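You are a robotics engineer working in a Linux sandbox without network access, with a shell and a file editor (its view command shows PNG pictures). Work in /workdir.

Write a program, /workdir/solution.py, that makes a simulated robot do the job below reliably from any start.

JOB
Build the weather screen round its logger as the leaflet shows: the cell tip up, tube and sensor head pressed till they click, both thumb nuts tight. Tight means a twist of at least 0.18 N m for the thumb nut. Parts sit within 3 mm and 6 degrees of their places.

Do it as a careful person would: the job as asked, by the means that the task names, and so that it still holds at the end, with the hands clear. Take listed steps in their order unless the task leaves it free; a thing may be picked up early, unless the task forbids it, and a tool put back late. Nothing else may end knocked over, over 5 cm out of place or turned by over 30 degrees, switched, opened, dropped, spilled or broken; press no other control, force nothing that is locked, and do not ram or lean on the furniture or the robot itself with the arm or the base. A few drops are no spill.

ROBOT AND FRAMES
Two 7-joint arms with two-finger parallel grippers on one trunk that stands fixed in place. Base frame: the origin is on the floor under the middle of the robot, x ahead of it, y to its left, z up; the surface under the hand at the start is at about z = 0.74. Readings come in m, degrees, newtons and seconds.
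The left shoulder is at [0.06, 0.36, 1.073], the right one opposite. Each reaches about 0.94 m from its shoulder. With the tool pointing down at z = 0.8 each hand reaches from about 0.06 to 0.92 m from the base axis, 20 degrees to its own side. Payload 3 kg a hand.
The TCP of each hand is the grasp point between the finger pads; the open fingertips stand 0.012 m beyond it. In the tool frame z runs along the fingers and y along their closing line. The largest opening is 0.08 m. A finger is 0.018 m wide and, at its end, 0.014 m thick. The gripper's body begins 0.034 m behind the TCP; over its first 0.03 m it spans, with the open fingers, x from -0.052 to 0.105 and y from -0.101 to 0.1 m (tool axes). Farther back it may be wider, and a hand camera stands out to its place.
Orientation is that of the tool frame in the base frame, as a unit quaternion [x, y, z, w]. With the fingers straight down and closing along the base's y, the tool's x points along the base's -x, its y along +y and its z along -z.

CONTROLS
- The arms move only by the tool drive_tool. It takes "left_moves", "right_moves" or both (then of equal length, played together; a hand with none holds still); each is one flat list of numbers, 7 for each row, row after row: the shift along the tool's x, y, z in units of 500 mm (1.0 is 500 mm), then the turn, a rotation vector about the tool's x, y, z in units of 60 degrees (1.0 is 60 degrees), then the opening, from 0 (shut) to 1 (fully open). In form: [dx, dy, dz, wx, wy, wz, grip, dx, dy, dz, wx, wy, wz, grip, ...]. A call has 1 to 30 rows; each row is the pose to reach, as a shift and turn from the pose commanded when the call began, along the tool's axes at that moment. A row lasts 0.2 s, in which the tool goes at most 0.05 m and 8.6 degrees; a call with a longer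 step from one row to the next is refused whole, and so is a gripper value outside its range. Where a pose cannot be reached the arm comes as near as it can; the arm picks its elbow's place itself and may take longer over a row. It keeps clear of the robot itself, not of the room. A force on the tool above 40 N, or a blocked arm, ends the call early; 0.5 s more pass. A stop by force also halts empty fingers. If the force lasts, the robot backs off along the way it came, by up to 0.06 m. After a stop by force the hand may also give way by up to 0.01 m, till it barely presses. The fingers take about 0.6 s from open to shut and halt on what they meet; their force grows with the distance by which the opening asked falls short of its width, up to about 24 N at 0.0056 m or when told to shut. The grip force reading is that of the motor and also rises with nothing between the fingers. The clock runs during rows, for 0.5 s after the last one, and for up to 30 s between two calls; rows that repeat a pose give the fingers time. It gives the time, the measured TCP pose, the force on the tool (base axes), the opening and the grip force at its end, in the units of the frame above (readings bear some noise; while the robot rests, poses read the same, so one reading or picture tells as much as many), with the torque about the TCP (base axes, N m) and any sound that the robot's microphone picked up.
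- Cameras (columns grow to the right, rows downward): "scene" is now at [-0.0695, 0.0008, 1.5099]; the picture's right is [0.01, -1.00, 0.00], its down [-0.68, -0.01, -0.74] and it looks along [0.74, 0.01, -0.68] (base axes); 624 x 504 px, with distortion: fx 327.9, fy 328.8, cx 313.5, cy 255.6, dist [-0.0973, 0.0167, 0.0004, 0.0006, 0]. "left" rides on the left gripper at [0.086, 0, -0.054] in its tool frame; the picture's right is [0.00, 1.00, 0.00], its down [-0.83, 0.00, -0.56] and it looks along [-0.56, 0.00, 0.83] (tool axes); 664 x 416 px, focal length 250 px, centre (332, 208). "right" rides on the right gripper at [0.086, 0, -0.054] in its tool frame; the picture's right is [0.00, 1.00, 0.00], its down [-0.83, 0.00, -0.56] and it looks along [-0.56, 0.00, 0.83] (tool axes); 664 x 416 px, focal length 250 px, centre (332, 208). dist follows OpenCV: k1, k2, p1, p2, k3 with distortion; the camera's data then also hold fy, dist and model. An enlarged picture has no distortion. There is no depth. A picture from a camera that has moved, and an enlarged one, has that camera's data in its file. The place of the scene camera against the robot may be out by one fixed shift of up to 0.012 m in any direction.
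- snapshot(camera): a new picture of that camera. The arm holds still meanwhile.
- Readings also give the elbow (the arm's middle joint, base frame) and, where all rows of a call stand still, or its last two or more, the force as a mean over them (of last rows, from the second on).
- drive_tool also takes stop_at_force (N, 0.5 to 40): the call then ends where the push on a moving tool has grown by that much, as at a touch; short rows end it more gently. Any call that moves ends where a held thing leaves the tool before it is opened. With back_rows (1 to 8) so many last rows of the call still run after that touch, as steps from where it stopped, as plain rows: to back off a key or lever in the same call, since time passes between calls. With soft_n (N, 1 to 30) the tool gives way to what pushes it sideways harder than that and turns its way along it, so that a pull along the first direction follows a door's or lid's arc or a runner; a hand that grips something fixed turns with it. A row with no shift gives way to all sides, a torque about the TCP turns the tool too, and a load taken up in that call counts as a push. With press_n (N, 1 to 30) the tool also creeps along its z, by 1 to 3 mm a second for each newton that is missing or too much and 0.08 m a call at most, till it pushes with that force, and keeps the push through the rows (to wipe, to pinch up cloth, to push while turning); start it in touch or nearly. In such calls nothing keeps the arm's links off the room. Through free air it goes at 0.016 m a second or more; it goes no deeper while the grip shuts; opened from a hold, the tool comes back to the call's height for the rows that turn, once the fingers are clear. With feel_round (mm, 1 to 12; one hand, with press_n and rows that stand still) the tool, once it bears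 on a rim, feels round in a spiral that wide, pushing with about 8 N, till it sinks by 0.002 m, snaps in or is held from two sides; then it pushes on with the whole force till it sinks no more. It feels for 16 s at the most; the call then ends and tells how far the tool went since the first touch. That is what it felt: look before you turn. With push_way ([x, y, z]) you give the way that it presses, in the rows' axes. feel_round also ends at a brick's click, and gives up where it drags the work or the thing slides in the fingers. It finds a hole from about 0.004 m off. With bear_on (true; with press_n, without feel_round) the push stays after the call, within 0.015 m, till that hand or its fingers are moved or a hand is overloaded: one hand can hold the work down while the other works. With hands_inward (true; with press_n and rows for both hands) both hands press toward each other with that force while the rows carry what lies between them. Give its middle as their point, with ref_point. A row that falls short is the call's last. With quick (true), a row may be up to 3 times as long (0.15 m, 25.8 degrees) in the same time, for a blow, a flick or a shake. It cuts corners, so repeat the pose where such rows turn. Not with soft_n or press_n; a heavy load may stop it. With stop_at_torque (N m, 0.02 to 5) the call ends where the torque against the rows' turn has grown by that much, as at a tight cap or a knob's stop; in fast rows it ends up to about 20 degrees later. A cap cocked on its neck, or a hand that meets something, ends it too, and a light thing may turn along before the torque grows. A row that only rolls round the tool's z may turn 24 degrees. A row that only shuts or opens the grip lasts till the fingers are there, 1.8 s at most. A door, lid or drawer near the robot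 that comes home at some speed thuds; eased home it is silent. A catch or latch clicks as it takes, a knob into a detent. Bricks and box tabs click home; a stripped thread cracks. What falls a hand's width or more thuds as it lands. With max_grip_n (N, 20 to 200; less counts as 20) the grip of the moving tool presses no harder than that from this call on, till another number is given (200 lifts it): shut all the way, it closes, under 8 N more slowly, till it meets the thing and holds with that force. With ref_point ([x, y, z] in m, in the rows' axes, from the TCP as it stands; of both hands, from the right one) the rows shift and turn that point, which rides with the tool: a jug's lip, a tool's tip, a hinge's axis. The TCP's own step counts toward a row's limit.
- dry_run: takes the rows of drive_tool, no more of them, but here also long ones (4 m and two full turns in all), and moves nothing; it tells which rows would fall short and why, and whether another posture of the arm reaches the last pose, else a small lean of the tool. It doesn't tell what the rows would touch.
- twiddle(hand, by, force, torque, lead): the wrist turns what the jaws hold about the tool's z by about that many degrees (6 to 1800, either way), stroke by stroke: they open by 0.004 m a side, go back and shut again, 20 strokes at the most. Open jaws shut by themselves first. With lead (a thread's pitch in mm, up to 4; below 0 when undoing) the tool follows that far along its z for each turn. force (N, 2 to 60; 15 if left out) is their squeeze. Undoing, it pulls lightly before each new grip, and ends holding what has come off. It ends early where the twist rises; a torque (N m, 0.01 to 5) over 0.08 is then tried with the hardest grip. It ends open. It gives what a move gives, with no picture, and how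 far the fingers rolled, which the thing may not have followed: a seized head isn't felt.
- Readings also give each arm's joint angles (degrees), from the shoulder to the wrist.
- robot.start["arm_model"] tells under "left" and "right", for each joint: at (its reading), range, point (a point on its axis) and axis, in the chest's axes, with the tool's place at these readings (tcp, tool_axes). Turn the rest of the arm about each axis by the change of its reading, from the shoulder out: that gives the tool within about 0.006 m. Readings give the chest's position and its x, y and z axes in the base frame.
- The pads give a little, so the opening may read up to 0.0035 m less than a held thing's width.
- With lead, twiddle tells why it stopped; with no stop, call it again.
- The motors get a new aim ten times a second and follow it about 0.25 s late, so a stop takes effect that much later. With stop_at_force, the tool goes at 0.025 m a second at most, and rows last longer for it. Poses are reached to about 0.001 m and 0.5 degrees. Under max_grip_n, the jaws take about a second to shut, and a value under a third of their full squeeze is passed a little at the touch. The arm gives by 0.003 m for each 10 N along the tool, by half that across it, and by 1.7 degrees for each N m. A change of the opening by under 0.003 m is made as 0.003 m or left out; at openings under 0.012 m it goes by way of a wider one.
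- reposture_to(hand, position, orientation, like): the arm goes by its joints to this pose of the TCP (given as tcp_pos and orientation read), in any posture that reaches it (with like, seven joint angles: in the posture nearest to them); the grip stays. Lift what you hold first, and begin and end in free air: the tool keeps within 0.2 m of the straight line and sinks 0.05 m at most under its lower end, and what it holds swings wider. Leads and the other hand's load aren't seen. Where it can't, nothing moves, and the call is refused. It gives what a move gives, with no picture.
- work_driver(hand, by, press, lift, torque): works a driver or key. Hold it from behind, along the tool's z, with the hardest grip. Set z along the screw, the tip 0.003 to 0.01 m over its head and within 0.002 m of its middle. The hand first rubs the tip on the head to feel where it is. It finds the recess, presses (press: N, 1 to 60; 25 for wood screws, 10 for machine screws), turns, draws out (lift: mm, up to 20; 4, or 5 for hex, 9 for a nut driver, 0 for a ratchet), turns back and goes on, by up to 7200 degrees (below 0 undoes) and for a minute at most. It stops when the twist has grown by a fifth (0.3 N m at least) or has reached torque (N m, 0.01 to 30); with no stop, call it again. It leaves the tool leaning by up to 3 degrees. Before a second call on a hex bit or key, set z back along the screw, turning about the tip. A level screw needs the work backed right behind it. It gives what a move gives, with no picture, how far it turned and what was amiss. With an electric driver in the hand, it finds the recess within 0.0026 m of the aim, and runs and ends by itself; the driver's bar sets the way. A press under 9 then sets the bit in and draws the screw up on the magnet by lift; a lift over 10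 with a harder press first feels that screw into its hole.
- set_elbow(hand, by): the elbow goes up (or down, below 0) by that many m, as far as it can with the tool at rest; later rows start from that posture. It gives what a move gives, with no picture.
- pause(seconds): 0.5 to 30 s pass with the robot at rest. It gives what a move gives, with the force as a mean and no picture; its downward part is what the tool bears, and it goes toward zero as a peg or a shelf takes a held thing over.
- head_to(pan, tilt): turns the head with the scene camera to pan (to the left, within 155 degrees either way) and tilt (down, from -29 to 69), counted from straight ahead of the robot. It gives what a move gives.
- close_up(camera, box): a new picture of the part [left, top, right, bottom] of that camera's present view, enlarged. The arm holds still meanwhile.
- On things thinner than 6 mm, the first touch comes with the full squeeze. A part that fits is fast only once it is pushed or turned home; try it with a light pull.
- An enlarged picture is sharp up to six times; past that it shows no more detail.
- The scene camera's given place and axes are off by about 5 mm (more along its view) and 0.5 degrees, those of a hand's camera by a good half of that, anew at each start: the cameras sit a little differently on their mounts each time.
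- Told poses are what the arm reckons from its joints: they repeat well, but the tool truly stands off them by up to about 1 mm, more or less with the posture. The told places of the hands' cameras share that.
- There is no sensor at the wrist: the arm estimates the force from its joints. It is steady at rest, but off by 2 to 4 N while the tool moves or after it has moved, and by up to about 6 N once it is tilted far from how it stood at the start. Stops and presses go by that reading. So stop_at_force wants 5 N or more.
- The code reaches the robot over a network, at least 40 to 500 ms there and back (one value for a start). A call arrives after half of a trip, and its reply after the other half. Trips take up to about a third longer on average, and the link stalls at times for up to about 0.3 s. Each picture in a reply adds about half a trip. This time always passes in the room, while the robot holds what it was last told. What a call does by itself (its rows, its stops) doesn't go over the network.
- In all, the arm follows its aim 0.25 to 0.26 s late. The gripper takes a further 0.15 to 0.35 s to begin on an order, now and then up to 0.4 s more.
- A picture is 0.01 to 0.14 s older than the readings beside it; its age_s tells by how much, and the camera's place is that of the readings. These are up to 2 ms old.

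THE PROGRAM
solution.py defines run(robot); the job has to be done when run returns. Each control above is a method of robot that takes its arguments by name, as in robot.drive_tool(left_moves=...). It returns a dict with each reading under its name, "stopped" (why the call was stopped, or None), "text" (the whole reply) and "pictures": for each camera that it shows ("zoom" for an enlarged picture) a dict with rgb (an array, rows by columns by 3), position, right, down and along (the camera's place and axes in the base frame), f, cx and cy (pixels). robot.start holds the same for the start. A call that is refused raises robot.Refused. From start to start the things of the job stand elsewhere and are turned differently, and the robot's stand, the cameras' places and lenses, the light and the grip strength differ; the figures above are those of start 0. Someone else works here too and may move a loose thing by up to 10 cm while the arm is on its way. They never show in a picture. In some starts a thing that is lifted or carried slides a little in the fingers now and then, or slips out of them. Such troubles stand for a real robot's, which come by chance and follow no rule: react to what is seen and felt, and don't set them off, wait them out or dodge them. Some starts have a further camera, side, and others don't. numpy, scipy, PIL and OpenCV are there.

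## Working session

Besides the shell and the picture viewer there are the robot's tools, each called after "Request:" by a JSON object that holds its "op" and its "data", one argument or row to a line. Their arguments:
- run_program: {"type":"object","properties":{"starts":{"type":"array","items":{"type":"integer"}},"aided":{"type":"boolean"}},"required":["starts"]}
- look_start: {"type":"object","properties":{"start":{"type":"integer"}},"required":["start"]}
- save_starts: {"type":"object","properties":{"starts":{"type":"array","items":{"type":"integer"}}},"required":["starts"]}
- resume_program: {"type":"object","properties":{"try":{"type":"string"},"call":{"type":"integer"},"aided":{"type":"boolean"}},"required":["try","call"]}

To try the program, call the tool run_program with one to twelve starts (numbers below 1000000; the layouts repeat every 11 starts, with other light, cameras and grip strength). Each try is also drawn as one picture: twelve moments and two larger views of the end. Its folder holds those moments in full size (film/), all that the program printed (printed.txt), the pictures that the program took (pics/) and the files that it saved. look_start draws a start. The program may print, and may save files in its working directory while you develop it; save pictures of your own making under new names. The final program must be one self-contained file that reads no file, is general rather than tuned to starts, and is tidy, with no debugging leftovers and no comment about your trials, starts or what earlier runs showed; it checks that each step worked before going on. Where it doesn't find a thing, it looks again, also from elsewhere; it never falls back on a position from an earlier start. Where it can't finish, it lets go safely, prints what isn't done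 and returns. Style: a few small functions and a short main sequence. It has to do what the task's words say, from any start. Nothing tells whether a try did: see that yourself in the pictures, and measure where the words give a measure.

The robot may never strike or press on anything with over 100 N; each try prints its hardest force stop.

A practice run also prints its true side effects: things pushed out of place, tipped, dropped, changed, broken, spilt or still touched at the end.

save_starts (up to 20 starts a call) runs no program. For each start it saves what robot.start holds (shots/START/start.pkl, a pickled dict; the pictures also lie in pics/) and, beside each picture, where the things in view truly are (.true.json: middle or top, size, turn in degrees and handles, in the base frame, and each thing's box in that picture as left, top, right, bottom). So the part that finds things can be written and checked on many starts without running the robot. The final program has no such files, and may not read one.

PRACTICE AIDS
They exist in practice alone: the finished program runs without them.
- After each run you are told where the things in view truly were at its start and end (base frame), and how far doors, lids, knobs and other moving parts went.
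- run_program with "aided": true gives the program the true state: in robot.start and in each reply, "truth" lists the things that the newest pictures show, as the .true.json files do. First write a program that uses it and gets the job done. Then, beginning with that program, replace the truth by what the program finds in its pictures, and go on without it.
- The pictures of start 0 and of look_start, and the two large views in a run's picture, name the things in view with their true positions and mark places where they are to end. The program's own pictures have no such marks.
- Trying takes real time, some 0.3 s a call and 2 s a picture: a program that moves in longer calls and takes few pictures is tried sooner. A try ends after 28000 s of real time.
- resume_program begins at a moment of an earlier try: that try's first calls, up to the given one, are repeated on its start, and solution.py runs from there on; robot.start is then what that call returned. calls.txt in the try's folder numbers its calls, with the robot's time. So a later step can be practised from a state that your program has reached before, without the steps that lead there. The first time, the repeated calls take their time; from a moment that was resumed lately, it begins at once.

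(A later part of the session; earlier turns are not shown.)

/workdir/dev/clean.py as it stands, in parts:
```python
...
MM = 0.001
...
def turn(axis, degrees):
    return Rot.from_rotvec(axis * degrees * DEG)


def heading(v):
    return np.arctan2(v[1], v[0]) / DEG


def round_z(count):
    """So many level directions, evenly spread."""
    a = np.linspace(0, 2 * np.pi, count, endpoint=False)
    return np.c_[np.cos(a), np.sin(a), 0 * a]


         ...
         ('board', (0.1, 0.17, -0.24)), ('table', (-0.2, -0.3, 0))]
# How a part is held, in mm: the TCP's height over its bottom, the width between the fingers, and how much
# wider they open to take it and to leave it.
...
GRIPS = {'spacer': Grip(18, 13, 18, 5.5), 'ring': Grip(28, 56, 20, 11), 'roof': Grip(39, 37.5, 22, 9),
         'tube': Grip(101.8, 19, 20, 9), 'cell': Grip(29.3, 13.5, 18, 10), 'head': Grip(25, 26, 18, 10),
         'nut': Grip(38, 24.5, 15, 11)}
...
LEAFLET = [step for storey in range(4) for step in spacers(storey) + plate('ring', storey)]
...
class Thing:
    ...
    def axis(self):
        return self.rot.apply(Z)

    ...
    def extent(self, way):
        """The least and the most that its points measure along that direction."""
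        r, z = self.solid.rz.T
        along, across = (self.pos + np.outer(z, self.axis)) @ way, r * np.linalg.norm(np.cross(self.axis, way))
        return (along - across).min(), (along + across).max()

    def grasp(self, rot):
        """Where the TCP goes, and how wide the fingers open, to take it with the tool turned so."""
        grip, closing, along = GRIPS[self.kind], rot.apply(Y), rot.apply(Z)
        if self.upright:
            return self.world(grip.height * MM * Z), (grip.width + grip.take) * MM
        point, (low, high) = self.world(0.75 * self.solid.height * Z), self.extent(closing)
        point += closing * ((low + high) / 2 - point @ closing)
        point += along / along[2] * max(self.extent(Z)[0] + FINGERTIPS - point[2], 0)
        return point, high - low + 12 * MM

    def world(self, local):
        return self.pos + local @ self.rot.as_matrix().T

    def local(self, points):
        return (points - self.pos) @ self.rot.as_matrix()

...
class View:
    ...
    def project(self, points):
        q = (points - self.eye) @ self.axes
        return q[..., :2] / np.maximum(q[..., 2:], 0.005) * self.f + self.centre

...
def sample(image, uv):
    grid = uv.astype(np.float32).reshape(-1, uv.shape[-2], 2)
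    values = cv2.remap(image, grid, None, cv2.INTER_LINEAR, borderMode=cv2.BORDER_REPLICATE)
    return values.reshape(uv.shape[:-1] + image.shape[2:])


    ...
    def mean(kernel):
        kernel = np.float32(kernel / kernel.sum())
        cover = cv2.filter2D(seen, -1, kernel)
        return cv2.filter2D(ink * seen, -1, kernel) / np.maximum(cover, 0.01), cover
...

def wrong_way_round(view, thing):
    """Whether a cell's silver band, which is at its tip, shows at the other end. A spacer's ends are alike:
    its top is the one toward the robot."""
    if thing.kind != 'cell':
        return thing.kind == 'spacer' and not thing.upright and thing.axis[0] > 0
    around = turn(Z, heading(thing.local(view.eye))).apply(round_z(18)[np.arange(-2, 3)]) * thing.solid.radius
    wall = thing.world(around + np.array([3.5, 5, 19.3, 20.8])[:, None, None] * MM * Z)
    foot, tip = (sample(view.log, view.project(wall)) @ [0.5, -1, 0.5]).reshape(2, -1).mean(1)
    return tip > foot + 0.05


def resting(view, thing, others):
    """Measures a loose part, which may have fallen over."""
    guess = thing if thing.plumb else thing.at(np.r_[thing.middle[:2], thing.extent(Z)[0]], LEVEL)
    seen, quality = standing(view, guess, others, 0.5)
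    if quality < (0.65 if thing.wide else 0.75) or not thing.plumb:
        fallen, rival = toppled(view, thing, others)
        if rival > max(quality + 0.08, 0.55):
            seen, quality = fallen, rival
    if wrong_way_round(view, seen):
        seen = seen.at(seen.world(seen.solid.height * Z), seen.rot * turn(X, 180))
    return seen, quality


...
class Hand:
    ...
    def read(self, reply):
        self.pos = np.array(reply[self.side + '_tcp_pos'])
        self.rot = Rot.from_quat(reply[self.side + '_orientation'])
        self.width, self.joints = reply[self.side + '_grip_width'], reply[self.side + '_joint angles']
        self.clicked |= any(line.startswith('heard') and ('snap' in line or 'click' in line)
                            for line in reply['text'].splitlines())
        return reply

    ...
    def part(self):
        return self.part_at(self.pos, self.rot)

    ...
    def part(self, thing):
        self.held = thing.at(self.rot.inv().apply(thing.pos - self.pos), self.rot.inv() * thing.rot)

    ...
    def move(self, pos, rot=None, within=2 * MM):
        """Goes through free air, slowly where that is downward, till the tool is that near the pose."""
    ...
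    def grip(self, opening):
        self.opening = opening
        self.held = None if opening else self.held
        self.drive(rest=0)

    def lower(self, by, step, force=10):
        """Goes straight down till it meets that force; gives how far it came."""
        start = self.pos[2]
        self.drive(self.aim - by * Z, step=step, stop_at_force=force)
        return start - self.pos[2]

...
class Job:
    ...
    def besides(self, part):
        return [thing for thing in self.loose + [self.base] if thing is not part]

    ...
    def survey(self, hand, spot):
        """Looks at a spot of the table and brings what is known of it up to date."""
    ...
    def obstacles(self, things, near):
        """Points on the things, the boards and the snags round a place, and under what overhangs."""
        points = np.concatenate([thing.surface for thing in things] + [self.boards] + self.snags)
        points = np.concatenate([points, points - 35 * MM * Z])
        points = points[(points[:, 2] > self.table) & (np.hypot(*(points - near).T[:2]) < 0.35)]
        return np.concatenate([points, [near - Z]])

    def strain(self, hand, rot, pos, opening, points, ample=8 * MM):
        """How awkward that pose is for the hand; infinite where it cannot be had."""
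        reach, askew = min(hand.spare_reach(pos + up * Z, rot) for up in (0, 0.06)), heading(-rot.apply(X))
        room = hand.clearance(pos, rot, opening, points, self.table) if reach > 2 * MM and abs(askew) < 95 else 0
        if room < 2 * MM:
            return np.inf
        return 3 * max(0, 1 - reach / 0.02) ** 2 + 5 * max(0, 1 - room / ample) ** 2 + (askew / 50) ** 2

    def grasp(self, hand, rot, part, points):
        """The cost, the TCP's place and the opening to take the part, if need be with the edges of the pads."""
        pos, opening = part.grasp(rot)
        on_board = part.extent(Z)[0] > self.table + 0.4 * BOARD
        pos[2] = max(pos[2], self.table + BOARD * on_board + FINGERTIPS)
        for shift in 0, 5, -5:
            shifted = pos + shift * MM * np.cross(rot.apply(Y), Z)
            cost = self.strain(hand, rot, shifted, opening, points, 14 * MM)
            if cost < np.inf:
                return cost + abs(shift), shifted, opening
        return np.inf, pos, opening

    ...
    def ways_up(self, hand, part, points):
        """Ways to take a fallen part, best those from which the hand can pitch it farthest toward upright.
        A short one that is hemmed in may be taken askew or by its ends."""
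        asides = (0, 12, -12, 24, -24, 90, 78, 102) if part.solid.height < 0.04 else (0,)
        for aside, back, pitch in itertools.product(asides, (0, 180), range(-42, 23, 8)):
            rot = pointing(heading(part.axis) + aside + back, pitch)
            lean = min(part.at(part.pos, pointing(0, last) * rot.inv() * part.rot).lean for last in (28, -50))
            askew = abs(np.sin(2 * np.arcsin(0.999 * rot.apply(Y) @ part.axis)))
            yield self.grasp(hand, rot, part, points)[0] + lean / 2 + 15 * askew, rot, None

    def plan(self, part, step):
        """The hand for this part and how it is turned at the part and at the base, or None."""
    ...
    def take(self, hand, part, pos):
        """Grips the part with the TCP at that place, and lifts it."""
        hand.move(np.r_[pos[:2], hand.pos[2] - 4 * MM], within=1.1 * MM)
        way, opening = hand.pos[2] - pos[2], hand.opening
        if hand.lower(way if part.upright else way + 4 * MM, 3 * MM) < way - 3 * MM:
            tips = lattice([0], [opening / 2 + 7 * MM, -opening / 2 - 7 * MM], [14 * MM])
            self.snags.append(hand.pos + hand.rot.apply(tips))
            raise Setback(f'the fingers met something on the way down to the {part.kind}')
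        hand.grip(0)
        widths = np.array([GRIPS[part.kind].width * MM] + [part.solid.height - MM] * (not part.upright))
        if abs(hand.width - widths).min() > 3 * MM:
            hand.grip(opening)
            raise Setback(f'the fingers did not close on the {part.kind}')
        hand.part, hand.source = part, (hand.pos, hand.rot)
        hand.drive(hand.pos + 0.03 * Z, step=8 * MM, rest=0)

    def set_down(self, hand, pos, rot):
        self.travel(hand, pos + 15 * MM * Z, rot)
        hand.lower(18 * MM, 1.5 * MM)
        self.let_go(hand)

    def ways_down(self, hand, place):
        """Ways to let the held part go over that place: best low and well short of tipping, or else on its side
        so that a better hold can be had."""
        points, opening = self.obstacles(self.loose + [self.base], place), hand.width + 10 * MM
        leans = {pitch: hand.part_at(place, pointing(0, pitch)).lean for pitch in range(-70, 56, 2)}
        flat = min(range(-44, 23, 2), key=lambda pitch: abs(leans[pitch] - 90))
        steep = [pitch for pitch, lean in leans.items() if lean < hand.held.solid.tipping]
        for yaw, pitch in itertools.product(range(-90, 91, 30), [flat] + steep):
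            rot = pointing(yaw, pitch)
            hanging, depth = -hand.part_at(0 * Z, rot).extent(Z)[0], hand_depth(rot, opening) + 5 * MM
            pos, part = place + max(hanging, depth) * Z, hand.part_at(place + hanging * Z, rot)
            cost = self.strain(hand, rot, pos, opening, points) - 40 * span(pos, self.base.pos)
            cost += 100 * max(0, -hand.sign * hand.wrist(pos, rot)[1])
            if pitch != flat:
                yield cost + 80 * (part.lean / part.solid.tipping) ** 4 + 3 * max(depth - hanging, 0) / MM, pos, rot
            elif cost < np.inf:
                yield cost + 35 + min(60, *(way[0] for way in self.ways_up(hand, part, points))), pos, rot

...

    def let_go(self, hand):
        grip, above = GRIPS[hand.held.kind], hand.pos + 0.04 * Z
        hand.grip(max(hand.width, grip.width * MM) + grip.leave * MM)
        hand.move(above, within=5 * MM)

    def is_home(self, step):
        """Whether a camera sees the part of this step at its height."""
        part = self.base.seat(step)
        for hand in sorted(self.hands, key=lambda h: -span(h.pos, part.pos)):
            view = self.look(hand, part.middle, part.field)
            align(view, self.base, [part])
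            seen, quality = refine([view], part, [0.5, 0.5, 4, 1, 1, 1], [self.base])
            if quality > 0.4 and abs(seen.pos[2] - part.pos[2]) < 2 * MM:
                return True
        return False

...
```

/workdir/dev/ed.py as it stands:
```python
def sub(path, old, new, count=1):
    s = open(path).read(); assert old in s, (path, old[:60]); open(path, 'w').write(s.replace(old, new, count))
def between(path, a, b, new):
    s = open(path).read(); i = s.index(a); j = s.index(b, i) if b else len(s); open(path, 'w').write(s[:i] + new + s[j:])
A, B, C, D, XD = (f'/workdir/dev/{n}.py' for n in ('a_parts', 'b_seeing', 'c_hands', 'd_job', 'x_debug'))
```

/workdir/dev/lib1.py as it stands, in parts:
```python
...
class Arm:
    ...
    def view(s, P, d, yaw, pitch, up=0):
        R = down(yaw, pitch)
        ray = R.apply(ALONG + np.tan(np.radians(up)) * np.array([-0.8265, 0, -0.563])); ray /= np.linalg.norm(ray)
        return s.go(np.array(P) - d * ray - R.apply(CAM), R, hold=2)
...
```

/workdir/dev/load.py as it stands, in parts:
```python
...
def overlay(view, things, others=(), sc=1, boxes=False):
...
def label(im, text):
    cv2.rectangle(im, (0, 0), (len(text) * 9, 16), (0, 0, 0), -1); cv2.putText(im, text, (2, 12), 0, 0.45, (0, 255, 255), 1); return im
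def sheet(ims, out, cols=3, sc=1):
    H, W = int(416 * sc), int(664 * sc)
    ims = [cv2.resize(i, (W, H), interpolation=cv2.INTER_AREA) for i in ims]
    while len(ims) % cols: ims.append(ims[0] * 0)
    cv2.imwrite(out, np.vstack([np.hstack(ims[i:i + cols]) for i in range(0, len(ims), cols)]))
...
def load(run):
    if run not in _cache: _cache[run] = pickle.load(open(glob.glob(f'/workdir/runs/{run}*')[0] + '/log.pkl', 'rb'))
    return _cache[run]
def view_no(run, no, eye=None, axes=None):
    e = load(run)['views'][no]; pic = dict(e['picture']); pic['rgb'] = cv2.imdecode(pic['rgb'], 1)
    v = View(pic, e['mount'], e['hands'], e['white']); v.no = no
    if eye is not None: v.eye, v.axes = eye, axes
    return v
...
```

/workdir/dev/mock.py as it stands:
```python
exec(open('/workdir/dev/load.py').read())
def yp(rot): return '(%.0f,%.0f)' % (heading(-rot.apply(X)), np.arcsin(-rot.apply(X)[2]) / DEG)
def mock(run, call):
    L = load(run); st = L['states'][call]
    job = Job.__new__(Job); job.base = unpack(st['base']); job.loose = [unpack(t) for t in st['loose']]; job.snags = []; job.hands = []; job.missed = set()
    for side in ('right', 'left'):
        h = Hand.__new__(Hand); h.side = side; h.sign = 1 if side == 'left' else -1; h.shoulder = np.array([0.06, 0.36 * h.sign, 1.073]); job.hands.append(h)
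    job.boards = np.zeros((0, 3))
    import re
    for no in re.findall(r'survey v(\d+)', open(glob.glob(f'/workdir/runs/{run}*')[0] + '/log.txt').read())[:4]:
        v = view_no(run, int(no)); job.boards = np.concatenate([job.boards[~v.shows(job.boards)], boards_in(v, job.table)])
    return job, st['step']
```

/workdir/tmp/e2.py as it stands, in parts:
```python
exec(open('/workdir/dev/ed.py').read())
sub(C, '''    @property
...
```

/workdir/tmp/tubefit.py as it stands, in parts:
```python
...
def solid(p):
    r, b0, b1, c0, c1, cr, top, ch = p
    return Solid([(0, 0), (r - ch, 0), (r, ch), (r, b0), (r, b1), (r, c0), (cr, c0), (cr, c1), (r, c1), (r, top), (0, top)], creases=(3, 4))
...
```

Request:
{"op": "run_program", "data": {
  "starts": [140,146,152,154,158,161]
}}

```text
start 140: the program ran to its end; ended at 450 s after 212 calls; force stops 0; side effects: none; picture: runs/059_start140/film.png
truly, at the start (base frame, m): screen base middle [0.743, -0.029, 0.808], turned -89.0 degrees; louvre ring middle [0.645, 0.143, 0.752], turned -78.0 degrees; louvre ring middle [0.689, 0.347, 0.752], turned -91.0 degrees; louvre ring middle [0.839, 0.16, 0.752], turned -90.0 degrees; louvre ring middle [0.912, 0.32, 0.752], turned -80.0 degrees; screen roof middle [0.818, -0.226, 0.759], turned -60.0 degrees; spacer middle [0.627, -0.169, 0.757], turned -91.0 degrees; spacer middle [0.626, -0.219, 0.757], turned -91.0 degrees; spacer middle [0.626, -0.269, 0.757], turned -91.0 degrees; spacer middle [0.626, -0.319, 0.757], turned -91.0 degrees; spacer middle [0.625, -0.369, 0.757], turned -91.0 degrees; spacer middle [0.677, -0.17, 0.757], turned -91.0 degrees; spacer middle [0.676, -0.22, 0.757], turned -91.0 degrees; spacer middle [0.676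, -0.27, 0.757], turned -91.0 degrees; spacer middle [0.676, -0.32, 0.757], turned -91.0 degrees; spacer middle [0.675, -0.37, 0.757], turned -91.0 degrees
truly, at the end (base frame, m): screen base middle [0.743, -0.029, 0.808], turned -89.0 degrees; louvre ring middle [0.645, 0.143, 0.752], turned -78.0 degrees; louvre ring middle [0.689, 0.347, 0.752], turned -91.0 degrees; louvre ring middle [0.839, 0.16, 0.752], turned -90.0 degrees; louvre ring middle [0.912, 0.32, 0.752], turned -80.0 degrees; screen roof middle [0.818, -0.226, 0.759], turned -60.0 degrees; spacer middle [0.627, -0.169, 0.757], turned -91.0 degrees; spacer middle [0.626, -0.219, 0.757], turned -91.0 degrees; spacer middle [0.626, -0.269, 0.757], turned -91.0 degrees; spacer middle [0.626, -0.319, 0.757], turned -91.0 degrees; spacer middle [0.625, -0.369, 0.757], turned -91.0 degrees; spacer middle [0.677, -0.17, 0.757], turned -91.0 degrees; spacer middle [0.676, -0.22, 0.757], turned -91.0 degrees; spacer middle [0.676, -0.27, 0.757], turned -91.0 degrees; spacer middle [0.676, -0.32, 0.757], turned -91.0 degrees; spacer middle [0.675, -0.37, 0.757], turned -91.0 degrees
ok tube; ok cell; ok head; ok nut; cpu 79 ['SETBACK DROP cell 1 call 74', 'SETBACK DROP head 0 call 120', 'SETBACK DROP nut 0 call 170']

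start 146: the program ran to its end; ended at 349 s after 160 calls; force stops 0; side effects: none; picture: runs/059_start146/film.png
truly, at the start (base frame, m): screen base middle [0.77, -0.018, 0.808], turned -96.0 degrees; louvre ring middle [0.649, 0.16, 0.752], turned -82.0 degrees; louvre ring middle [0.669, 0.332, 0.752], turned -102.0 degrees; louvre ring middle [0.839, 0.166, 0.752], turned -78.0 degrees; louvre ring middle [0.856, 0.367, 0.752], turned -94.0 degrees; screen roof middle [0.848, -0.204, 0.759], turned -90.0 degrees; spacer middle [0.643, -0.163, 0.757], turned -100.0 degrees; spacer middle [0.634, -0.212, 0.757], turned -100.0 degrees; spacer middle [0.625, -0.262, 0.757], turned -100.0 degrees; spacer middle [0.616, -0.311, 0.757], turned -100.0 degrees; spacer middle [0.607, -0.36, 0.757], turned -100.0 degrees; spacer middle [0.693, -0.172, 0.757], turned -100.0 degrees; spacer middle [0.684, -0.221, 0.757], turned -100.0 degrees; spacer middle [0.675, -0.271, 0.757], turned -100.0 degrees; spacer middle [0.666, -0.32, 0.757], turned -100.0 degrees; spacer middle [0.657, -0.369, 0.757], turned -100.0 degrees
truly, at the end (base frame, m): screen base middle [0.77, -0.018, 0.808], turned -96.0 degrees; louvre ring middle [0.649, 0.16, 0.752], turned -82.0 degrees; louvre ring middle [0.669, 0.332, 0.752], turned -102.0 degrees; louvre ring middle [0.839, 0.166, 0.752], turned -78.0 degrees; louvre ring middle [0.856, 0.367, 0.752], turned -94.0 degrees; screen roof middle [0.848, -0.204, 0.759], turned -90.0 degrees; spacer middle [0.643, -0.163, 0.757], turned -100.0 degrees; spacer middle [0.634, -0.212, 0.757], turned -100.0 degrees; spacer middle [0.625, -0.262, 0.757], turned -100.0 degrees; spacer middle [0.616, -0.311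, 0.757], turned -100.0 degrees; spacer middle [0.607, -0.36, 0.757], turned -100.0 degrees; spacer middle [0.693, -0.172, 0.757], turned -100.0 degrees; spacer middle [0.684, -0.221, 0.757], turned -100.0 degrees; spacer middle [0.675, -0.271, 0.757], turned -100.0 degrees; spacer middle [0.666, -0.32, 0.757], turned -100.0 degrees; spacer middle [0.657, -0.369, 0.757], turned -100.0 degrees
FAILED tube; cpu 91 ['SETBACK DROP tube 2 call 55', 'SETBACK the fingers met something on the way down to the tube call 98', 'SETBACK no tube was found within reach call 158']

start 152: the program ran to its end; ended at 474 s after 209 calls; force stops 0; side effects: none; picture: runs/059_start152/film.png
truly, at the start (base frame, m): screen base middle [0.754, -0.026, 0.808], turned -102.0 degrees; louvre ring middle [0.671, 0.172, 0.752], turned -92.0 degrees; louvre ring middle [0.656, 0.35, 0.752], turned -105.0 degrees; louvre ring middle [0.839, 0.171, 0.752], turned -69.0 degrees; louvre ring middle [0.85, 0.378, 0.752], turned -101.0 degrees; screen roof middle [0.913, -0.172, 0.759], turned -89.0 degrees; spacer middle [0.646, -0.201, 0.757], turned -100.0 degrees; spacer middle [0.638, -0.25, 0.757], turned -100.0 degrees; spacer middle [0.629, -0.299, 0.757], turned -100.0 degrees; spacer middle [0.621, -0.349, 0.757], turned -100.0 degrees; spacer middle [0.613, -0.398, 0.757], turned -100.0 degrees; spacer middle [0.695, -0.209, 0.757], turned -100.0 degrees; spacer middle [0.687, -0.258, 0.757], turned -100.0 degrees; spacer middle [0.679, -0.308, 0.757], turned -100.0 degrees; spacer middle [0.67, -0.357, 0.757], turned -100.0 degrees; spacer middle [0.662, -0.406, 0.757], turned -100.0 degrees
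truly, at the end (base frame, m): screen base middle [0.754, -0.026, 0.808], turned -102.0 degrees; louvre ring middle [0.671, 0.172, 0.752], turned -92.0 degrees; louvre ring middle [0.656, 0.35, 0.752], turned -105.0 degrees; louvre ring middle [0.839, 0.171, 0.752], turned -69.0 degrees; louvre ring middle [0.85, 0.378, 0.752], turned -101.0 degrees; screen roof middle [0.913, -0.172, 0.759], turned -89.0 degrees; spacer middle [0.646, -0.201, 0.757], turned -100.0 degrees; spacer middle [0.638, -0.25, 0.757], turned -100.0 degrees; spacer middle [0.629, -0.299, 0.757], turned -100.0 degrees; spacer middle [0.621, -0.349, 0.757], turned -100.0 degrees; spacer middle [0.613, -0.398, 0.757], turned -100.0 degrees; spacer middle [0.695, -0.209, 0.757], turned -100.0 degrees; spacer middle [0.687, -0.258, 0.757], turned -100.0 degrees; spacer middle [0.679, -0.308, 0.757], turned -100.0 degrees; spacer middle [0.67, -0.357, 0.757], turned -100.0 degrees; spacer middle [0.662, -0.406, 0.757], turned -100.0 degrees
ok tube; ok cell; ok head; ok nut; cpu 75 ['SETBACK DROP cell 1 call 73', 'SETBACK DROP head 0 call 119', 'SETBACK DROP nut 0 call 168']

start 154: the program ran to its end; ended at 640 s after 304 calls; force stops 0; side effects: none; picture: runs/059_start154/film.png
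truly, at the start (base frame, m): screen base middle [0.764, -0.023, 0.808], turned -74.0 degrees; louvre ring middle [0.648, 0.175, 0.752], turned -85.0 degrees; louvre ring middle [0.671, 0.38, 0.752], turned -109.0 degrees; louvre ring middle [0.82, 0.162, 0.752], turned -72.0 degrees; louvre ring middle [0.86, 0.353, 0.752], turned -105.0 degrees; screen roof middle [0.806, -0.226, 0.759], turned -79.0 degrees; spacer middle [0.603, -0.176, 0.757], turned -87.0 degrees; spacer middle [0.606, -0.226, 0.757], turned -87.0 degrees; spacer middle [0.609, -0.276, 0.757], turned -87.0 degrees; spacer middle [0.612, -0.326, 0.757], turned -87.0 degrees; spacer middle [0.615, -0.376, 0.757], turned -87.0 degrees; spacer middle [0.653, -0.173, 0.757], turned -87.0 degrees; spacer middle [0.656, -0.223, 0.757], turned -87.0 degrees; spacer middle [0.659, -0.273, 0.757], turned -87.0 degrees; spacer middle [0.662, -0.323, 0.757], turned -87.0 degrees; spacer middle [0.665, -0.373, 0.757], turned -87.0 degrees
truly, at the end (base frame, m): screen base middle [0.764, -0.023, 0.808], turned -74.0 degrees; louvre ring middle [0.648, 0.175, 0.752], turned -85.0 degrees; louvre ring middle [0.671, 0.38, 0.752], turned -109.0 degrees; louvre ring middle [0.82, 0.162, 0.752], turned -72.0 degrees; louvre ring middle [0.86, 0.353, 0.752], turned -105.0 degrees; screen roof middle [0.806, -0.225, 0.759], turned -79.0 degrees; spacer middle [0.603, -0.176, 0.757], turned -87.0 degrees; spacer middle [0.606, -0.226, 0.757], turned -87.0 degrees; spacer middle [0.609, -0.276, 0.757], turned -87.0 degrees; spacer middle [0.612, -0.326, 0.757], turned -87.0 degrees; spacer middle [0.615, -0.376, 0.757], turned -87.0 degrees; spacer middle [0.653, -0.173, 0.757], turned -87.0 degrees;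 spacer middle [0.656, -0.223, 0.757], turned -87.0 degrees; spacer middle [0.659, -0.273, 0.757], turned -87.0 degrees; spacer middle [0.662, -0.323, 0.757], turned -87.0 degrees; spacer middle [0.665, -0.373, 0.757], turned -87.0 degrees
ok tube; ok cell; ok head; ok nut; cpu 136 ['SETBACK DROP tube 0 call 52', 'SETBACK DROP cell 2 call 105', 'SETBACK DROP head 2 call 192', 'SETBACK DROP nut 0 call 264']

start 158: the program ran to its end; ended at 509 s after 254 calls; force stops 0; side effects: none; picture: runs/059_start158/film.png
truly, at the start (base frame, m): screen base middle [0.744, -0.012, 0.808], turned -79.0 degrees; louvre ring middle [0.647, 0.179, 0.752], turned -88.0 degrees; louvre ring middle [0.668, 0.364, 0.752], turned -122.0 degrees; louvre ring middle [0.835, 0.158, 0.752], turned -89.0 degrees; louvre ring middle [0.877, 0.33, 0.752], turned -103.0 degrees; screen roof middle [0.846, -0.205, 0.759], turned -105.0 degrees; spacer middle [0.625, -0.188, 0.757], turned -85.0 degrees; spacer middle [0.629, -0.238, 0.757], turned -85.0 degrees; spacer middle [0.634, -0.288, 0.757], turned -85.0 degrees; spacer middle [0.639, -0.337, 0.757], turned -85.0 degrees; spacer middle [0.643, -0.387, 0.757], turned -85.0 degrees; spacer middle [0.675, -0.183, 0.757], turned -85.0 degrees; spacer middle [0.679, -0.233, 0.757], turned -85.0 degrees; spacer middle [0.684, -0.283, 0.757], turned -85.0 degrees; spacer middle [0.688, -0.333, 0.757], turned -85.0 degrees; spacer middle [0.693, -0.383, 0.757], turned -85.0 degrees
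truly, at the end (base frame, m): screen base middle [0.744, -0.012, 0.808], turned -79.0 degrees; louvre ring middle [0.647, 0.179, 0.752], turned -88.0 degrees; louvre ring middle [0.668, 0.364, 0.752], turned -122.0 degrees; louvre ring middle [0.835, 0.158, 0.752], turned -89.0 degrees; louvre ring middle [0.877, 0.33, 0.752], turned -103.0 degrees; screen roof middle [0.846, -0.205, 0.759], turned -105.0 degrees; spacer middle [0.625, -0.188, 0.757], turned -85.0 degrees; spacer middle [0.629, -0.238, 0.757], turned -85.0 degrees; spacer middle [0.634, -0.288, 0.757], turned -85.0 degrees; spacer middle [0.639, -0.337, 0.757], turned -85.0 degrees; spacer middle [0.643, -0.387, 0.757], turned -85.0 degrees; spacer middle [0.675, -0.183, 0.757], turned -85.0 degrees; spacer middle [0.679, -0.233, 0.757], turned -85.0 degrees; spacer middle [0.684, -0.283, 0.757], turned -85.0 degrees; spacer middle [0.688, -0.333, 0.757], turned -85.0 degrees; spacer middle [0.693, -0.383, 0.757], turned -85.0 degrees
ok tube; ok cell; ok head; ok nut; cpu 99 ['SETBACK DROP cell 2 call 75', 'SETBACK DROP head 1 call 159', 'SETBACK DROP nut 1 call 208']

start 161: the program ran to its end; ended at 401 s after 177 calls; force stops 0; side effects: none; picture: runs/059_start161/film.png
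truly, at the start (base frame, m): screen base middle [0.746, -0.01, 0.808], turned -84.0 degrees; louvre ring middle [0.675, 0.17, 0.752], turned -82.0 degrees; louvre ring middle [0.688, 0.368, 0.752], turned -90.0 degrees; louvre ring middle [0.845, 0.17, 0.752], turned -70.0 degrees; louvre ring middle [0.851, 0.389, 0.752], turned -76.0 degrees; screen roof middle [0.859, -0.219, 0.759], turned -81.0 degrees; spacer middle [0.656, -0.15, 0.757], turned -97.0 degrees; spacer middle [0.651, -0.199, 0.757], turned -97.0 degrees; spacer middle [0.645, -0.249, 0.757], turned -97.0 degrees; spacer middle [0.639, -0.299, 0.757], turned -97.0 degrees; spacer middle [0.633, -0.348, 0.757], turned -97.0 degrees; spacer middle [0.706, -0.155, 0.757], turned -97.0 degrees; spacer middle [0.7, -0.205, 0.757], turned -97.0 degrees; spacer middle [0.695, -0.255, 0.757], turned -97.0 degrees; spacer middle [0.689, -0.304, 0.757], turned -97.0 degrees; spacer middle [0.683, -0.354, 0.757], turned -97.0 degrees
truly, at the end (base frame, m): screen base middle [0.746, -0.01, 0.808], turned -84.0 degrees; louvre ring middle [0.675, 0.17, 0.752], turned -82.0 degrees; louvre ring middle [0.688, 0.368, 0.752], turned -90.0 degrees; louvre ring middle [0.845, 0.17, 0.752], turned -70.0 degrees; louvre ring middle [0.851, 0.389, 0.752], turned -76.0 degrees; screen roof middle [0.859, -0.219, 0.759], turned -81.0 degrees; spacer middle [0.656, -0.15, 0.757], turned -97.0 degrees; spacer middle [0.651, -0.199, 0.757], turned -97.0 degrees; spacer middle [0.645, -0.249, 0.757], turned -97.0 degrees; spacer middle [0.639, -0.299, 0.757], turned -97.0 degrees; spacer middle [0.633, -0.348, 0.757], turned -97.0 degrees; spacer middle [0.706, -0.155, 0.757], turned -97.0 degrees; spacer middle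 [0.7, -0.205, 0.757], turned -97.0 degrees; spacer middle [0.695, -0.255, 0.757], turned -97.0 degrees; spacer middle [0.689, -0.304, 0.757], turned -97.0 degrees; spacer middle [0.683, -0.354, 0.757], turned -97.0 degrees
FAILED tube; cpu 100 ['SETBACK DROP tube 2 call 54', 'SETBACK no tube was found within reach call 114', 'SETBACK no tube was found within reach call 175']
```

```bash
cd /workdir && for s in 140 152 154 158; do echo == $s; grep -h "set_down\|DROP\| plan.*right\| plan.*left" runs/059_start$s/log.txt | sed 's/tilt//; s/yaw [-0-9.]*//' | cut -c8-130; done; for s in 146 161; do echo == $s; grep -h "DROP\| plan" runs/059_start$s/log.txt | cut -c8-130 | head -8; done; cat > tmp/t37.py <<'EOF'
exec(open('/workdir/dev/load.py').read())
import re
ims = []
for run in '059_start146', '059_start161':
    nos = re.findall(r'survey v(\d+)', open(f'/workdir/runs/{run}/log.txt').read())
    for no in nos[4:6]: ims.append(label(overlay(view_no(run, int(no)), []), run + ' ' + no))
sheet(ims, '/workdir/tmp/a.png', 2, 0.8)
EOF
python tmp/t37.py
```

```text
== 140
 plan tube [ 873.9 -451.8  749.3]  [ 0.1 -0.2]  ('right', '(-0,15)', '(1,15)')
 plan cell [ 784.2 -367.5  748.5]  [0. 0.]  ('right', '(-0,10)', '(1,10)')
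SETBACK DROP cell 1 call 74
 plan cell [ 783.8 -366.2  748.2]  [0. 0.]  ('right', '(-0,10)', '(1,10)')
 plan head [ 784.  -429.4  749.7]  [0. 0.]  ('right', '(-0,15)', '(1,15)')
SETBACK DROP head 0 call 120
 plan head [ 784.9 -442.2  750.3]  [0. 0.]  ('right', '(-0,15)', '(1,15)')
 plan nut [ 838.4 -381.1  747.4]  [0. 0.]  ('right', '(-0,15)', '(1,15)')
SETBACK DROP nut 0 call 170
 plan nut [ 892.2 -394.2  747.9]  [0. 0.]  ('right', '(-0,20)', '(1,20)')
== 152
 plan tube [ 889.7 -444.4  749.5]  [ 0.  -0.2]  ('right', '(-0,15)', '(-12,15)')
 plan cell [ 772.  -409.3  748.4]  [0. 0.]  ('right', '(8,10)', '(-12,10)')
SETBACK DROP cell 1 call 73
 plan cell [ 772.3 -409.7  748.3]  [0. 0.]  ('right', '(8,10)', '(-12,10)')
 plan head [ 799.5 -464.8  749.4]  [0. 0.]  ('right', '(8,15)', '(-12,15)')
SETBACK DROP head 0 call 119
 plan head [ 799.9 -461.6  749.4]  [0. 0.]  ('right', '(8,15)', '(-12,15)')
 plan nut [ 826.2 -397.7  748. ]  [0. 0.]  ('right', '(-0,15)', '(-12,15)')
SETBACK DROP nut 0 call 168
 plan nut [ 826.4 -397.6  747.8]  [0. 0.]  ('right', '(-0,15)', '(-12,15)')
== 154
 plan tube [ 878.8 -411.5  748.9]  [ 0.1 -0.2]  ('right', '(-0,15)', '(16,15)')
SETBACK DROP tube 0 call 52
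 plan tube [ 878.7 -411.   749. ]  [ 0.  -0.1]  ('right', '(-0,15)', '(16,15)')
 plan cell [ 766.8 -360.5  748.8]  [0. 0.]  ('right', '(-0,10)', '(8,10)')
SETBACK DROP cell 2 call 105
 plan cell [ 843.  -283.5  748. ]  [ 51.9 -24.2]  ('right', '(-25,6)', False)
  set_down [620.  -20.  757.7] (90,4) axis [-3.9 99.9 -0.6]
 plan cell [620.4 -36.7 747.3]  [-3.9 56.3]  ('right', '(-86,22)', False)
  set_down [660.  -60.  766.8] (-90,-54) axis [ 6.5 24.2 96.8]
 plan cell [660.5 -58.  740. ]  [0. 0.]  ('right', '(-0,10)', '(8,10)')
 plan head [ 786.7 -418.9  749.8]  [0. 0.]  ('right', '(-0,15)', '(16,15)')
SETBACK DROP head 2 call 192
 plan head [ 746.2 -302.7  754.4]  [-4.4 57.1]  ('right', '(-86,14)', False)
 plan head [ 744.9 -278.1  754.8]  [  3.4 -57.2]  ('right', '(93,14)', False)
  set_down [660.  -60.  761.1] (-90,-48) axis [ 0.7 44.  89.8]
 plan head [665.  -79.8 739.4]  [0. 0.]  ('right', '(-0,15)', '(16,15)')
 plan nut [ 822.6 -356.4  747.8]  [0. 0.]  ('right', '(-0,15)', '(16,15)')
SETBACK DROP nut 0 call 264
 plan nut [ 822.2 -356.5  747.7]  [0. 0.]  ('right', '(-0,15)', '(16,15)')
== 158
 plan tube [ 905.  -400.2  749.6]  [-0.  -0.2]  ('right', '(-0,20)', '(11,20)')
 plan cell [ 786.  -368.5  748.7]  [0. 0.]  ('right', '(8,10)', '(11,10)')
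SETBACK DROP cell 2 call 75
 plan cell [ 757.4 -185.8  747.1]  [-31.7  47.6]  ('right', '(-56,14)', False)
  set_down [ 620.  -100.   757.9] (-0,12) axis [-100.     2.8   -0.2]
 plan cell [ 638.5 -102.2  747.1]  [-57.2  -0.2]  ('right', '(0,22)', False)
  set_down [620.  -60.  764.3] (-90,-52) axis [-0.8 26.8 96.3]
 plan cell [621.7 -57.9 739.7]  [0. 0.]  ('right', '(-0,10)', '(11,10)')
 plan head [ 815.  -422.5  749.8]  [0. 0.]  ('right', '(8,15)', '(11,15)')
SETBACK DROP head 1 call 159
 plan head [ 815.5 -422.3  750.1]  [0. 0.]  ('right', '(-0,15)', '(11,15)')
 plan nut [ 839.9 -354.7  748.1]  [0. 0.]  ('right', '(-0,15)', '(11,15)')
SETBACK DROP nut 1 call 208
 plan nut [ 832.2 -352.3  769.9]  [ 50.3 -20.6]  ('right', '(-22,6)', False)
 plan nut [ 894.2 -340.6  748.2]  [0. 0.]  ('right', '(-0,20)', '(11,20)')
== 146
 plan tube [ 881.7 -471.5  748.8] tilt [-0.  -0.1] yaw -0.0 ('right', '(-0,15)', '(-7,15)')
SETBACK DROP tube 2 call 55
 plan tube [ 824.9 -279.2  751. ] tilt [-53.8  19.7] yaw 67.8 ('right', '(-20,14)', False)
 plan tube [ 726.3 -304.6  751.8] tilt [ 56.3 -10.3] yaw 77.3 ('right', '(-10,-10)', False)
 plan tube [ 725.5 -304.6  754.4] tilt [ 56.4 -10.2] yaw 167.9 None
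 plan tube [ 726.9 -304.4  751. ] tilt [ 56.3 -10.3] yaw -10.1 None
 plan tube [ 726.9 -304.4  751. ] tilt [ 56.3 -10.3] yaw -10.1 None
 plan tube [ 725.3 -304.5  755.3] tilt [ 56.4 -10.2] yaw 80.8 None
== 161
 plan tube [ 888.4 -461.8  750.3] tilt [ 0.2 -0.3] yaw 0.0 ('right', '(-0,15)', '(7,15)')
SETBACK DROP tube 2 call 54
 plan tube [ 858.2 -331.9  750.6] tilt [18.5 54.2] yaw -18.9 None
 plan tube [ 858.2 -331.9  750.6] tilt [18.5 54.2] yaw -18.9 None
 plan tube [ 858.2 -331.9  750.6] tilt [18.5 54.2] yaw -18.9 None
 plan tube [ 858.2 -331.9  750.4] tilt [18.2 54.3] yaw -17.1 None
 plan tube [ 858.2 -331.9  750.4] tilt [18.2 54.3] yaw -17.1 None
 plan tube [ 858.2 -331.9  750.4] tilt [18.2 54.3] yaw -17.1 None
```

View /workdir/tmp/a.png

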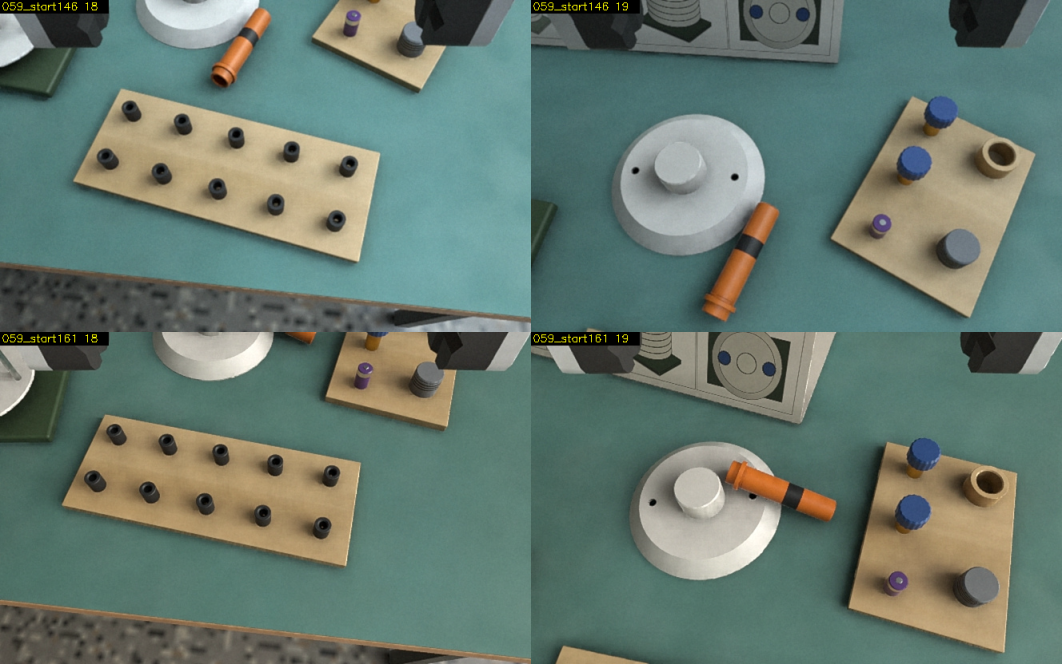

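```bash
cd /workdir && grep -A12 "plan tube \[ 824.9" runs/059_start146/log.txt | cut -c1-250 | head -14; cat > tmp/e1.py <<'EOF'
exec(open('/workdir/dev/ed.py').read())
between(B, 'def wrong_way_round', 'def resting', '''def wrong_way_round(view, thing):
    """Whether the thing's band shows toward its other end. A spacer's ends are alike: its top is the one
    toward the robot."""
    if thing.kind not in BANDS:
        return thing.kind == 'spacer' and not thing.upright and thing.axis[0] > 0
    height, hue = BANDS[thing.kind]
    around = turn(Z, heading(thing.local(view.eye))).apply(round_z(18)[np.arange(-2, 3)]) * thing.solid.radius
    heights = np.array([height - 0.8, height + 0.8]) * MM
    wall = thing.world(around + np.r_[heights, thing.solid.height - heights][:, None, None] * Z)
    band, body = (sample(view.log, view.project(wall)) @ hue).reshape(2, -1).mean(1)
    return band > body + 0.05


''')
sub(A, '''# How a part is held, in mm''', '''# Parts with a plain band round them: its height in mm, and the hue of the rest as weights of red, green and blue.
BANDS = {'cell': (20, (0.5, -1, 0.5)), 'tube': (37, (1, 0, -1))}
# How a part is held, in mm''')
sub(D, '''        """The cost, the TCP's place and the opening to take the part, if need be with the edges of the pads."""
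''', '''        """The cost, the TCP's place and the opening to take the part: if need be with the edges of the pads,
        and a fallen tube also by its lower half."""
''')
sub(D, '''        for shift in 0, 5, -5:
            shifted = pos + shift * MM * np.cross(rot.apply(Y), Z)
            cost = self.strain(hand, rot, shifted, opening, points, 14 * MM)
            if cost < np.inf:
                return cost + abs(shift), shifted, opening
''', '''        shifts = [mm * np.cross(rot.apply(Y), Z) for mm in (0, 5, -5)]
        for shift in shifts + [-mm * part.axis for mm in (25, 50) if part.kind == 'tube' and not part.upright]:
            cost = self.strain(hand, rot, pos + shift * MM, opening, points, 14 * MM)
            if cost < np.inf:
                return cost + min(np.linalg.norm(shift), 15), pos + shift * MM, opening
''')
sub(D, "asides = (0, 12, -12, 24, -24, 90, 78, 102) if part.solid.height < 0.04 else (0,)", "asides = (0, 12, -12, 24, -24, 90, 78, 102) if part.kind != 'tube' else (0,)")
EOF
python tmp/e1.py; cat > tmp/t38.py <<'EOF'
exec(open('/workdir/dev/mock.py').read())
import re
ims = []
for run in '059_start146', '059_start161':
    job, _ = mock(run, min(load(run)['states'])); job.missed = {'tube'}
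    nos = re.findall(r'survey v(\d+) right', open(f'/workdir/runs/{run}/log.txt').read())
    for no in nos[2:7]:
        v = view_no(run, int(no)); job.view_of = lambda *a: v; job.survey(job.hands[0], None)
        for t in job.loose:
            if t.kind == 'tube':
                p = job.plan(t, LEAFLET[12]); print(run, no, t.pos * 1000, t.axis * 100, p and yp(p[1]), p and t.local(job.grasp(p[0], p[1], t, job.obstacles(job.besides(t), t.pos))[1]) * 1000)
EOF
python tmp/t38.py
```

```text
 133.9  plan tube [ 824.9 -279.2  751. ] tilt [-53.8  19.7] yaw 67.8 ('right', '(-20,14)', False)
 143.3   fit23 v[24] standing q=0.18 tube [ 773.1 -259.3  740.1] tilt [1.1 0.8] yaw -0.0
 143.3   fit24 v[24] lying q=0.76 tube [ 824.2 -278.7  750.7] tilt [-53.8  19.7] yaw 66.3 [-0.9  0.3  0. ]
 149.3   lower 33.2 -> 30.8
 156.4   set_down [ 740.  -300.   811.2] (-90,-70) axis [ 0.1  6.9 99.8]
 170.1   lower 18.0 -> 15.1
 178.7   fit25 v[26] lying q=0.81 tube [ 723.  -304.8  758.1] tilt [ 56.4 -10.1] yaw 10.6 [ 1.  -0.2  0. ]
 178.7   fit26 v[26] lying q=0.58 tube [ 948.3 -448.8  784.9] tilt [-54.3 -10.8] yaw -102.7 [-0.9 -0.2 -0.3]
 178.7   fit27 v[26] lying q=0.90 tube [ 726.3 -304.6  751.8] tilt [ 56.3 -10.3] yaw 77.3 [ 1.  -0.2  0. ]
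 178.7   fit28 v[26] lying q=0.90 tube [ 726.3 -304.6  751.7] tilt [ 56.3 -10.3] yaw -8.1 [ 1.  -0.2  0. ]
 178.7 survey v26 right [0.7 0.3] spacer(609,-361,748) nut(912,-419,748) roof(849,-204,739) ring(670,331,740) ring(649,159,740) ring(857,367,740) ring(840,165,740) spacer(617,-312,749) spacer(626,-262,748) spacer(667,-321,749) spacer(676,-271,748) sp
 178.7  plan tube [ 726.3 -304.6  751.8] tilt [ 56.3 -10.3] yaw 77.3 ('right', '(-10,-10)', False)
 190.8   fit29 v[27] standing q=0.34 tube [ 770.9 -311.8  741.1] tilt [-0.4  0.3] yaw 0.0
059_start146 18 [ 881.7 -471.5  748.8] [ -0.1  -0.1 100. ] (-0,15) [ -0.   -0.  101.8]
059_start146 18 [ 826.3 -278.8  750.7] [-93.9  34.2   2.5] (-20,14) [ 2.6  0.  71.2]
059_start146 19 [ 824.9 -279.1  751. ] [-93.9  34.4   2.1] (-20,14) [ 2.2 -1.3 71.2]
059_start146 19 [ 885.2 -476.1  843.1] [  -0.2    1.  -100. ] None None
059_start146 26 [ 885.2 -476.1  843.1] [  -0.2    1.  -100. ] None None
059_start146 26 [ 726.3 -304.6  751.7] [ 98.3 -18.    2.3] (-10,-10) [-2.2  1.3 71. ]
059_start146 30 [ 885.2 -476.1  843.1] [  -0.2    1.  -100. ] None None
059_start146 30 [ 727.  -304.7  750.7] [ 98.3 -18.1   3.2] (-10,-10) [-2.3  1.3 71.1]
059_start146 31 [ 725.4 -304.6  754.5] [ 98.4 -17.9  -0.5] (-10,-10) [-2.2  0.  70.9]
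059_start146 31 [ 885.2 -476.9  843.1] [  -0.2    1.  -100. ] None None
059_start161 18 [ 888.4 -461.8  750.3] [  0.4  -0.6 100. ] (-0,15) [ -0.    0.  101.8]
059_start161 18 [ 843.3 -320.1  834.6] [  -0.1    1.1 -100. ] (-83,6) [ 0.  -0.  70.5]
059_start161 19 [ 858.1 -331.9  750.7] [32.4 94.6  3.1] None None
059_start161 19 [ 894.  -470.1  843.5] [   2.2    0.  -100. ] (0,14) [-5.   0.  70.4]
059_start161 24 [ 858.1 -331.9  750.7] [32.4 94.6  3.1] None None
059_start161 24 [ 894.  -470.1  843.5] [   2.2    0.  -100. ] (0,14) [-5.   0.  70.4]
059_start161 26 [ 858.2 -331.9  750.4] [31.7 94.8  4.3] None None
059_start161 26 [ 893.9 -469.9  843.5] [   2.    -0.6 -100. ] (-15,14) [-4.8 -1.3 70.4]
059_start161 28 [ 858.2 -331.9  750.4] [31.7 94.8  4.3] None None
059_start161 28 [ 893.9 -469.9  843.5] [   2.    -0.6 -100. ] (-15,14) [-4.8 -1.3 70.4]
```

```bash
cd /workdir && cat > tmp/e1.py <<'EOF'
exec(open('/workdir/dev/ed.py').read())
old = open('/workdir/dev/v057/b_seeing.py').read()
between(B, 'def wrong_way_round', 'def resting', old[old.index('def wrong_way_round'):old.index('def resting')])
between(A, '# Parts with a plain band', '# How a part is held', '')
sub(A, '''        point, (low, high) = self.world(0.75 * self.solid.height * Z), self.extent(closing)
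        point += closing * ((low + high) / 2 - point @ closing)
''', '''        point = self.world(0.75 * self.solid.height * Z)
        offsets = self.surface - point
        between = offsets[abs(offsets @ np.cross(closing, Z)) < 15 * MM] @ closing
        point += closing * (between.min() + between.max()) / 2
''')
sub(A, "return point, high - low + 12 * MM", "return point, np.ptp(between) + 12 * MM")
sub(D, '''        A short one that is hemmed in may be taken askew or by its ends."""
        asides = (0, 12, -12, 24, -24, 90, 78, 102) if part.kind != 'tube' else (0,)
''', '''        One that is hemmed in may be taken askew, a short one also by its ends."""
        asides = (0, 12, -12, 24, -24) + ((36, -36, 48, -48) if part.kind == 'tube' else (90, 78, 102))
''')
sub(D, '''        widths = np.array([GRIPS[part.kind].width * MM] + [part.solid.height - MM] * (not part.upright))
        if abs(hand.width - widths).min() > 3 * MM:
''', '''        width = GRIPS[part.kind].width * MM
        if not width - 3 * MM < hand.width < (width + 3 * MM if part.upright else opening - 8 * MM):
''')
sub(D, '''        hand.lower(18 * MM, 1.5 * MM)
        self.let_go(hand)
''', '''        hand.lower(18 * MM, 1.5 * MM)
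        hand.let_go(GRIPS[hand.held.kind].take * MM)
''')
sub(D, '''        self.let_go(hand)
''', '''        hand.let_go(GRIPS[step.kind].leave * MM)
''')
between(D, '    def let_go(self, hand):', '    def is_home', '')
sub(C, '''    def lower(self, by''', '''    def let_go(self, wider):
        above = self.pos + 0.04 * Z
        self.grip(max(self.width, GRIPS[self.held.kind].width * MM) + wider)
        self.move(above, within=5 * MM)

    def lower(self, by''')
sub(D, '''        points, opening = self.obstacles(self.loose + [self.base], place), hand.width + 10 * MM
''', '''        points, opening = self.obstacles(self.loose + [self.base], place), hand.width + GRIPS[hand.held.kind].take * MM
''')
EOF
python tmp/e1.py; python tmp/t38.py | cut -c1-150; grep -A8 "plan tube \[ 726.3" runs/059_start146/log.txt | cut -c1-330 | head -7
```

```text
059_start146 18 [ 881.7 -471.5  748.8] [ -0.1  -0.1 100. ] (-0,15) [ -0.   -0.  101.8]
059_start146 18 [ 826.3 -278.8  750.7] [-93.9  34.2   2.5] (-20,14) [ 2.6  0.  71.2]
059_start146 19 [ 824.9 -279.1  751. ] [-93.9  34.4   2.1] (-20,14) [ 2.2 -1.3 71.2]
059_start146 26 [ 726.3 -304.6  751.7] [ 98.3 -18.    2.3] (-10,-10) [-2.2  1.3 71. ]
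059_start146 30 [ 727.  -304.7  750.7] [ 98.3 -18.1   3.2] (-10,-10) [-2.3  1.4 71.1]
059_start146 31 [ 725.4 -304.6  754.5] [ 98.4 -17.9  -0.5] (-10,-10) [-2.2  0.  70.9]
059_start161 18 [ 888.4 -461.8  750.3] [  0.4  -0.6 100. ] (-0,15) [ -0.    0.  101.8]
059_start161 19 [ 858.1 -331.9  750.7] [32.4 94.6  3.1] None None
059_start161 24 [ 858.1 -331.9  750.7] [32.4 94.6  3.1] None None
059_start161 26 [ 858.2 -331.9  750.4] [31.7 94.8  4.3] None None
059_start161 28 [ 858.2 -331.9  750.4] [31.7 94.8  4.3] None None
 178.7  plan tube [ 726.3 -304.6  751.8] tilt [ 56.3 -10.3] yaw 77.3 ('right', '(-10,-10)', False)
 190.8   fit29 v[27] standing q=0.34 tube [ 770.9 -311.8  741.1] tilt [-0.4  0.3] yaw 0.0
 190.8   fit30 v[27] lying q=0.88 tube [ 725.2 -304.1  751.5] tilt [ 56.4 -10.2] yaw -8.7 [ 1.  -0.2  0. ]
 196.7    #98 right [ 796.4 -317.1  762.2] w 37.2 F [0.7, 0.5, 3.8] ["stopped in row 12 (right hand): the force on the tool changed by as much as was asked; the commanded pose now lies on the row's line, as far along as "]
 196.7   lower 33.7 -> 23.5
 196.7 SETBACK the fingers met something on the way down to the tube call 98
 205.8   fit31 v[28, 29] locate q=0.67 base [770.6 -18.7 740. ] tilt [0. 0.] yaw -96.7
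```

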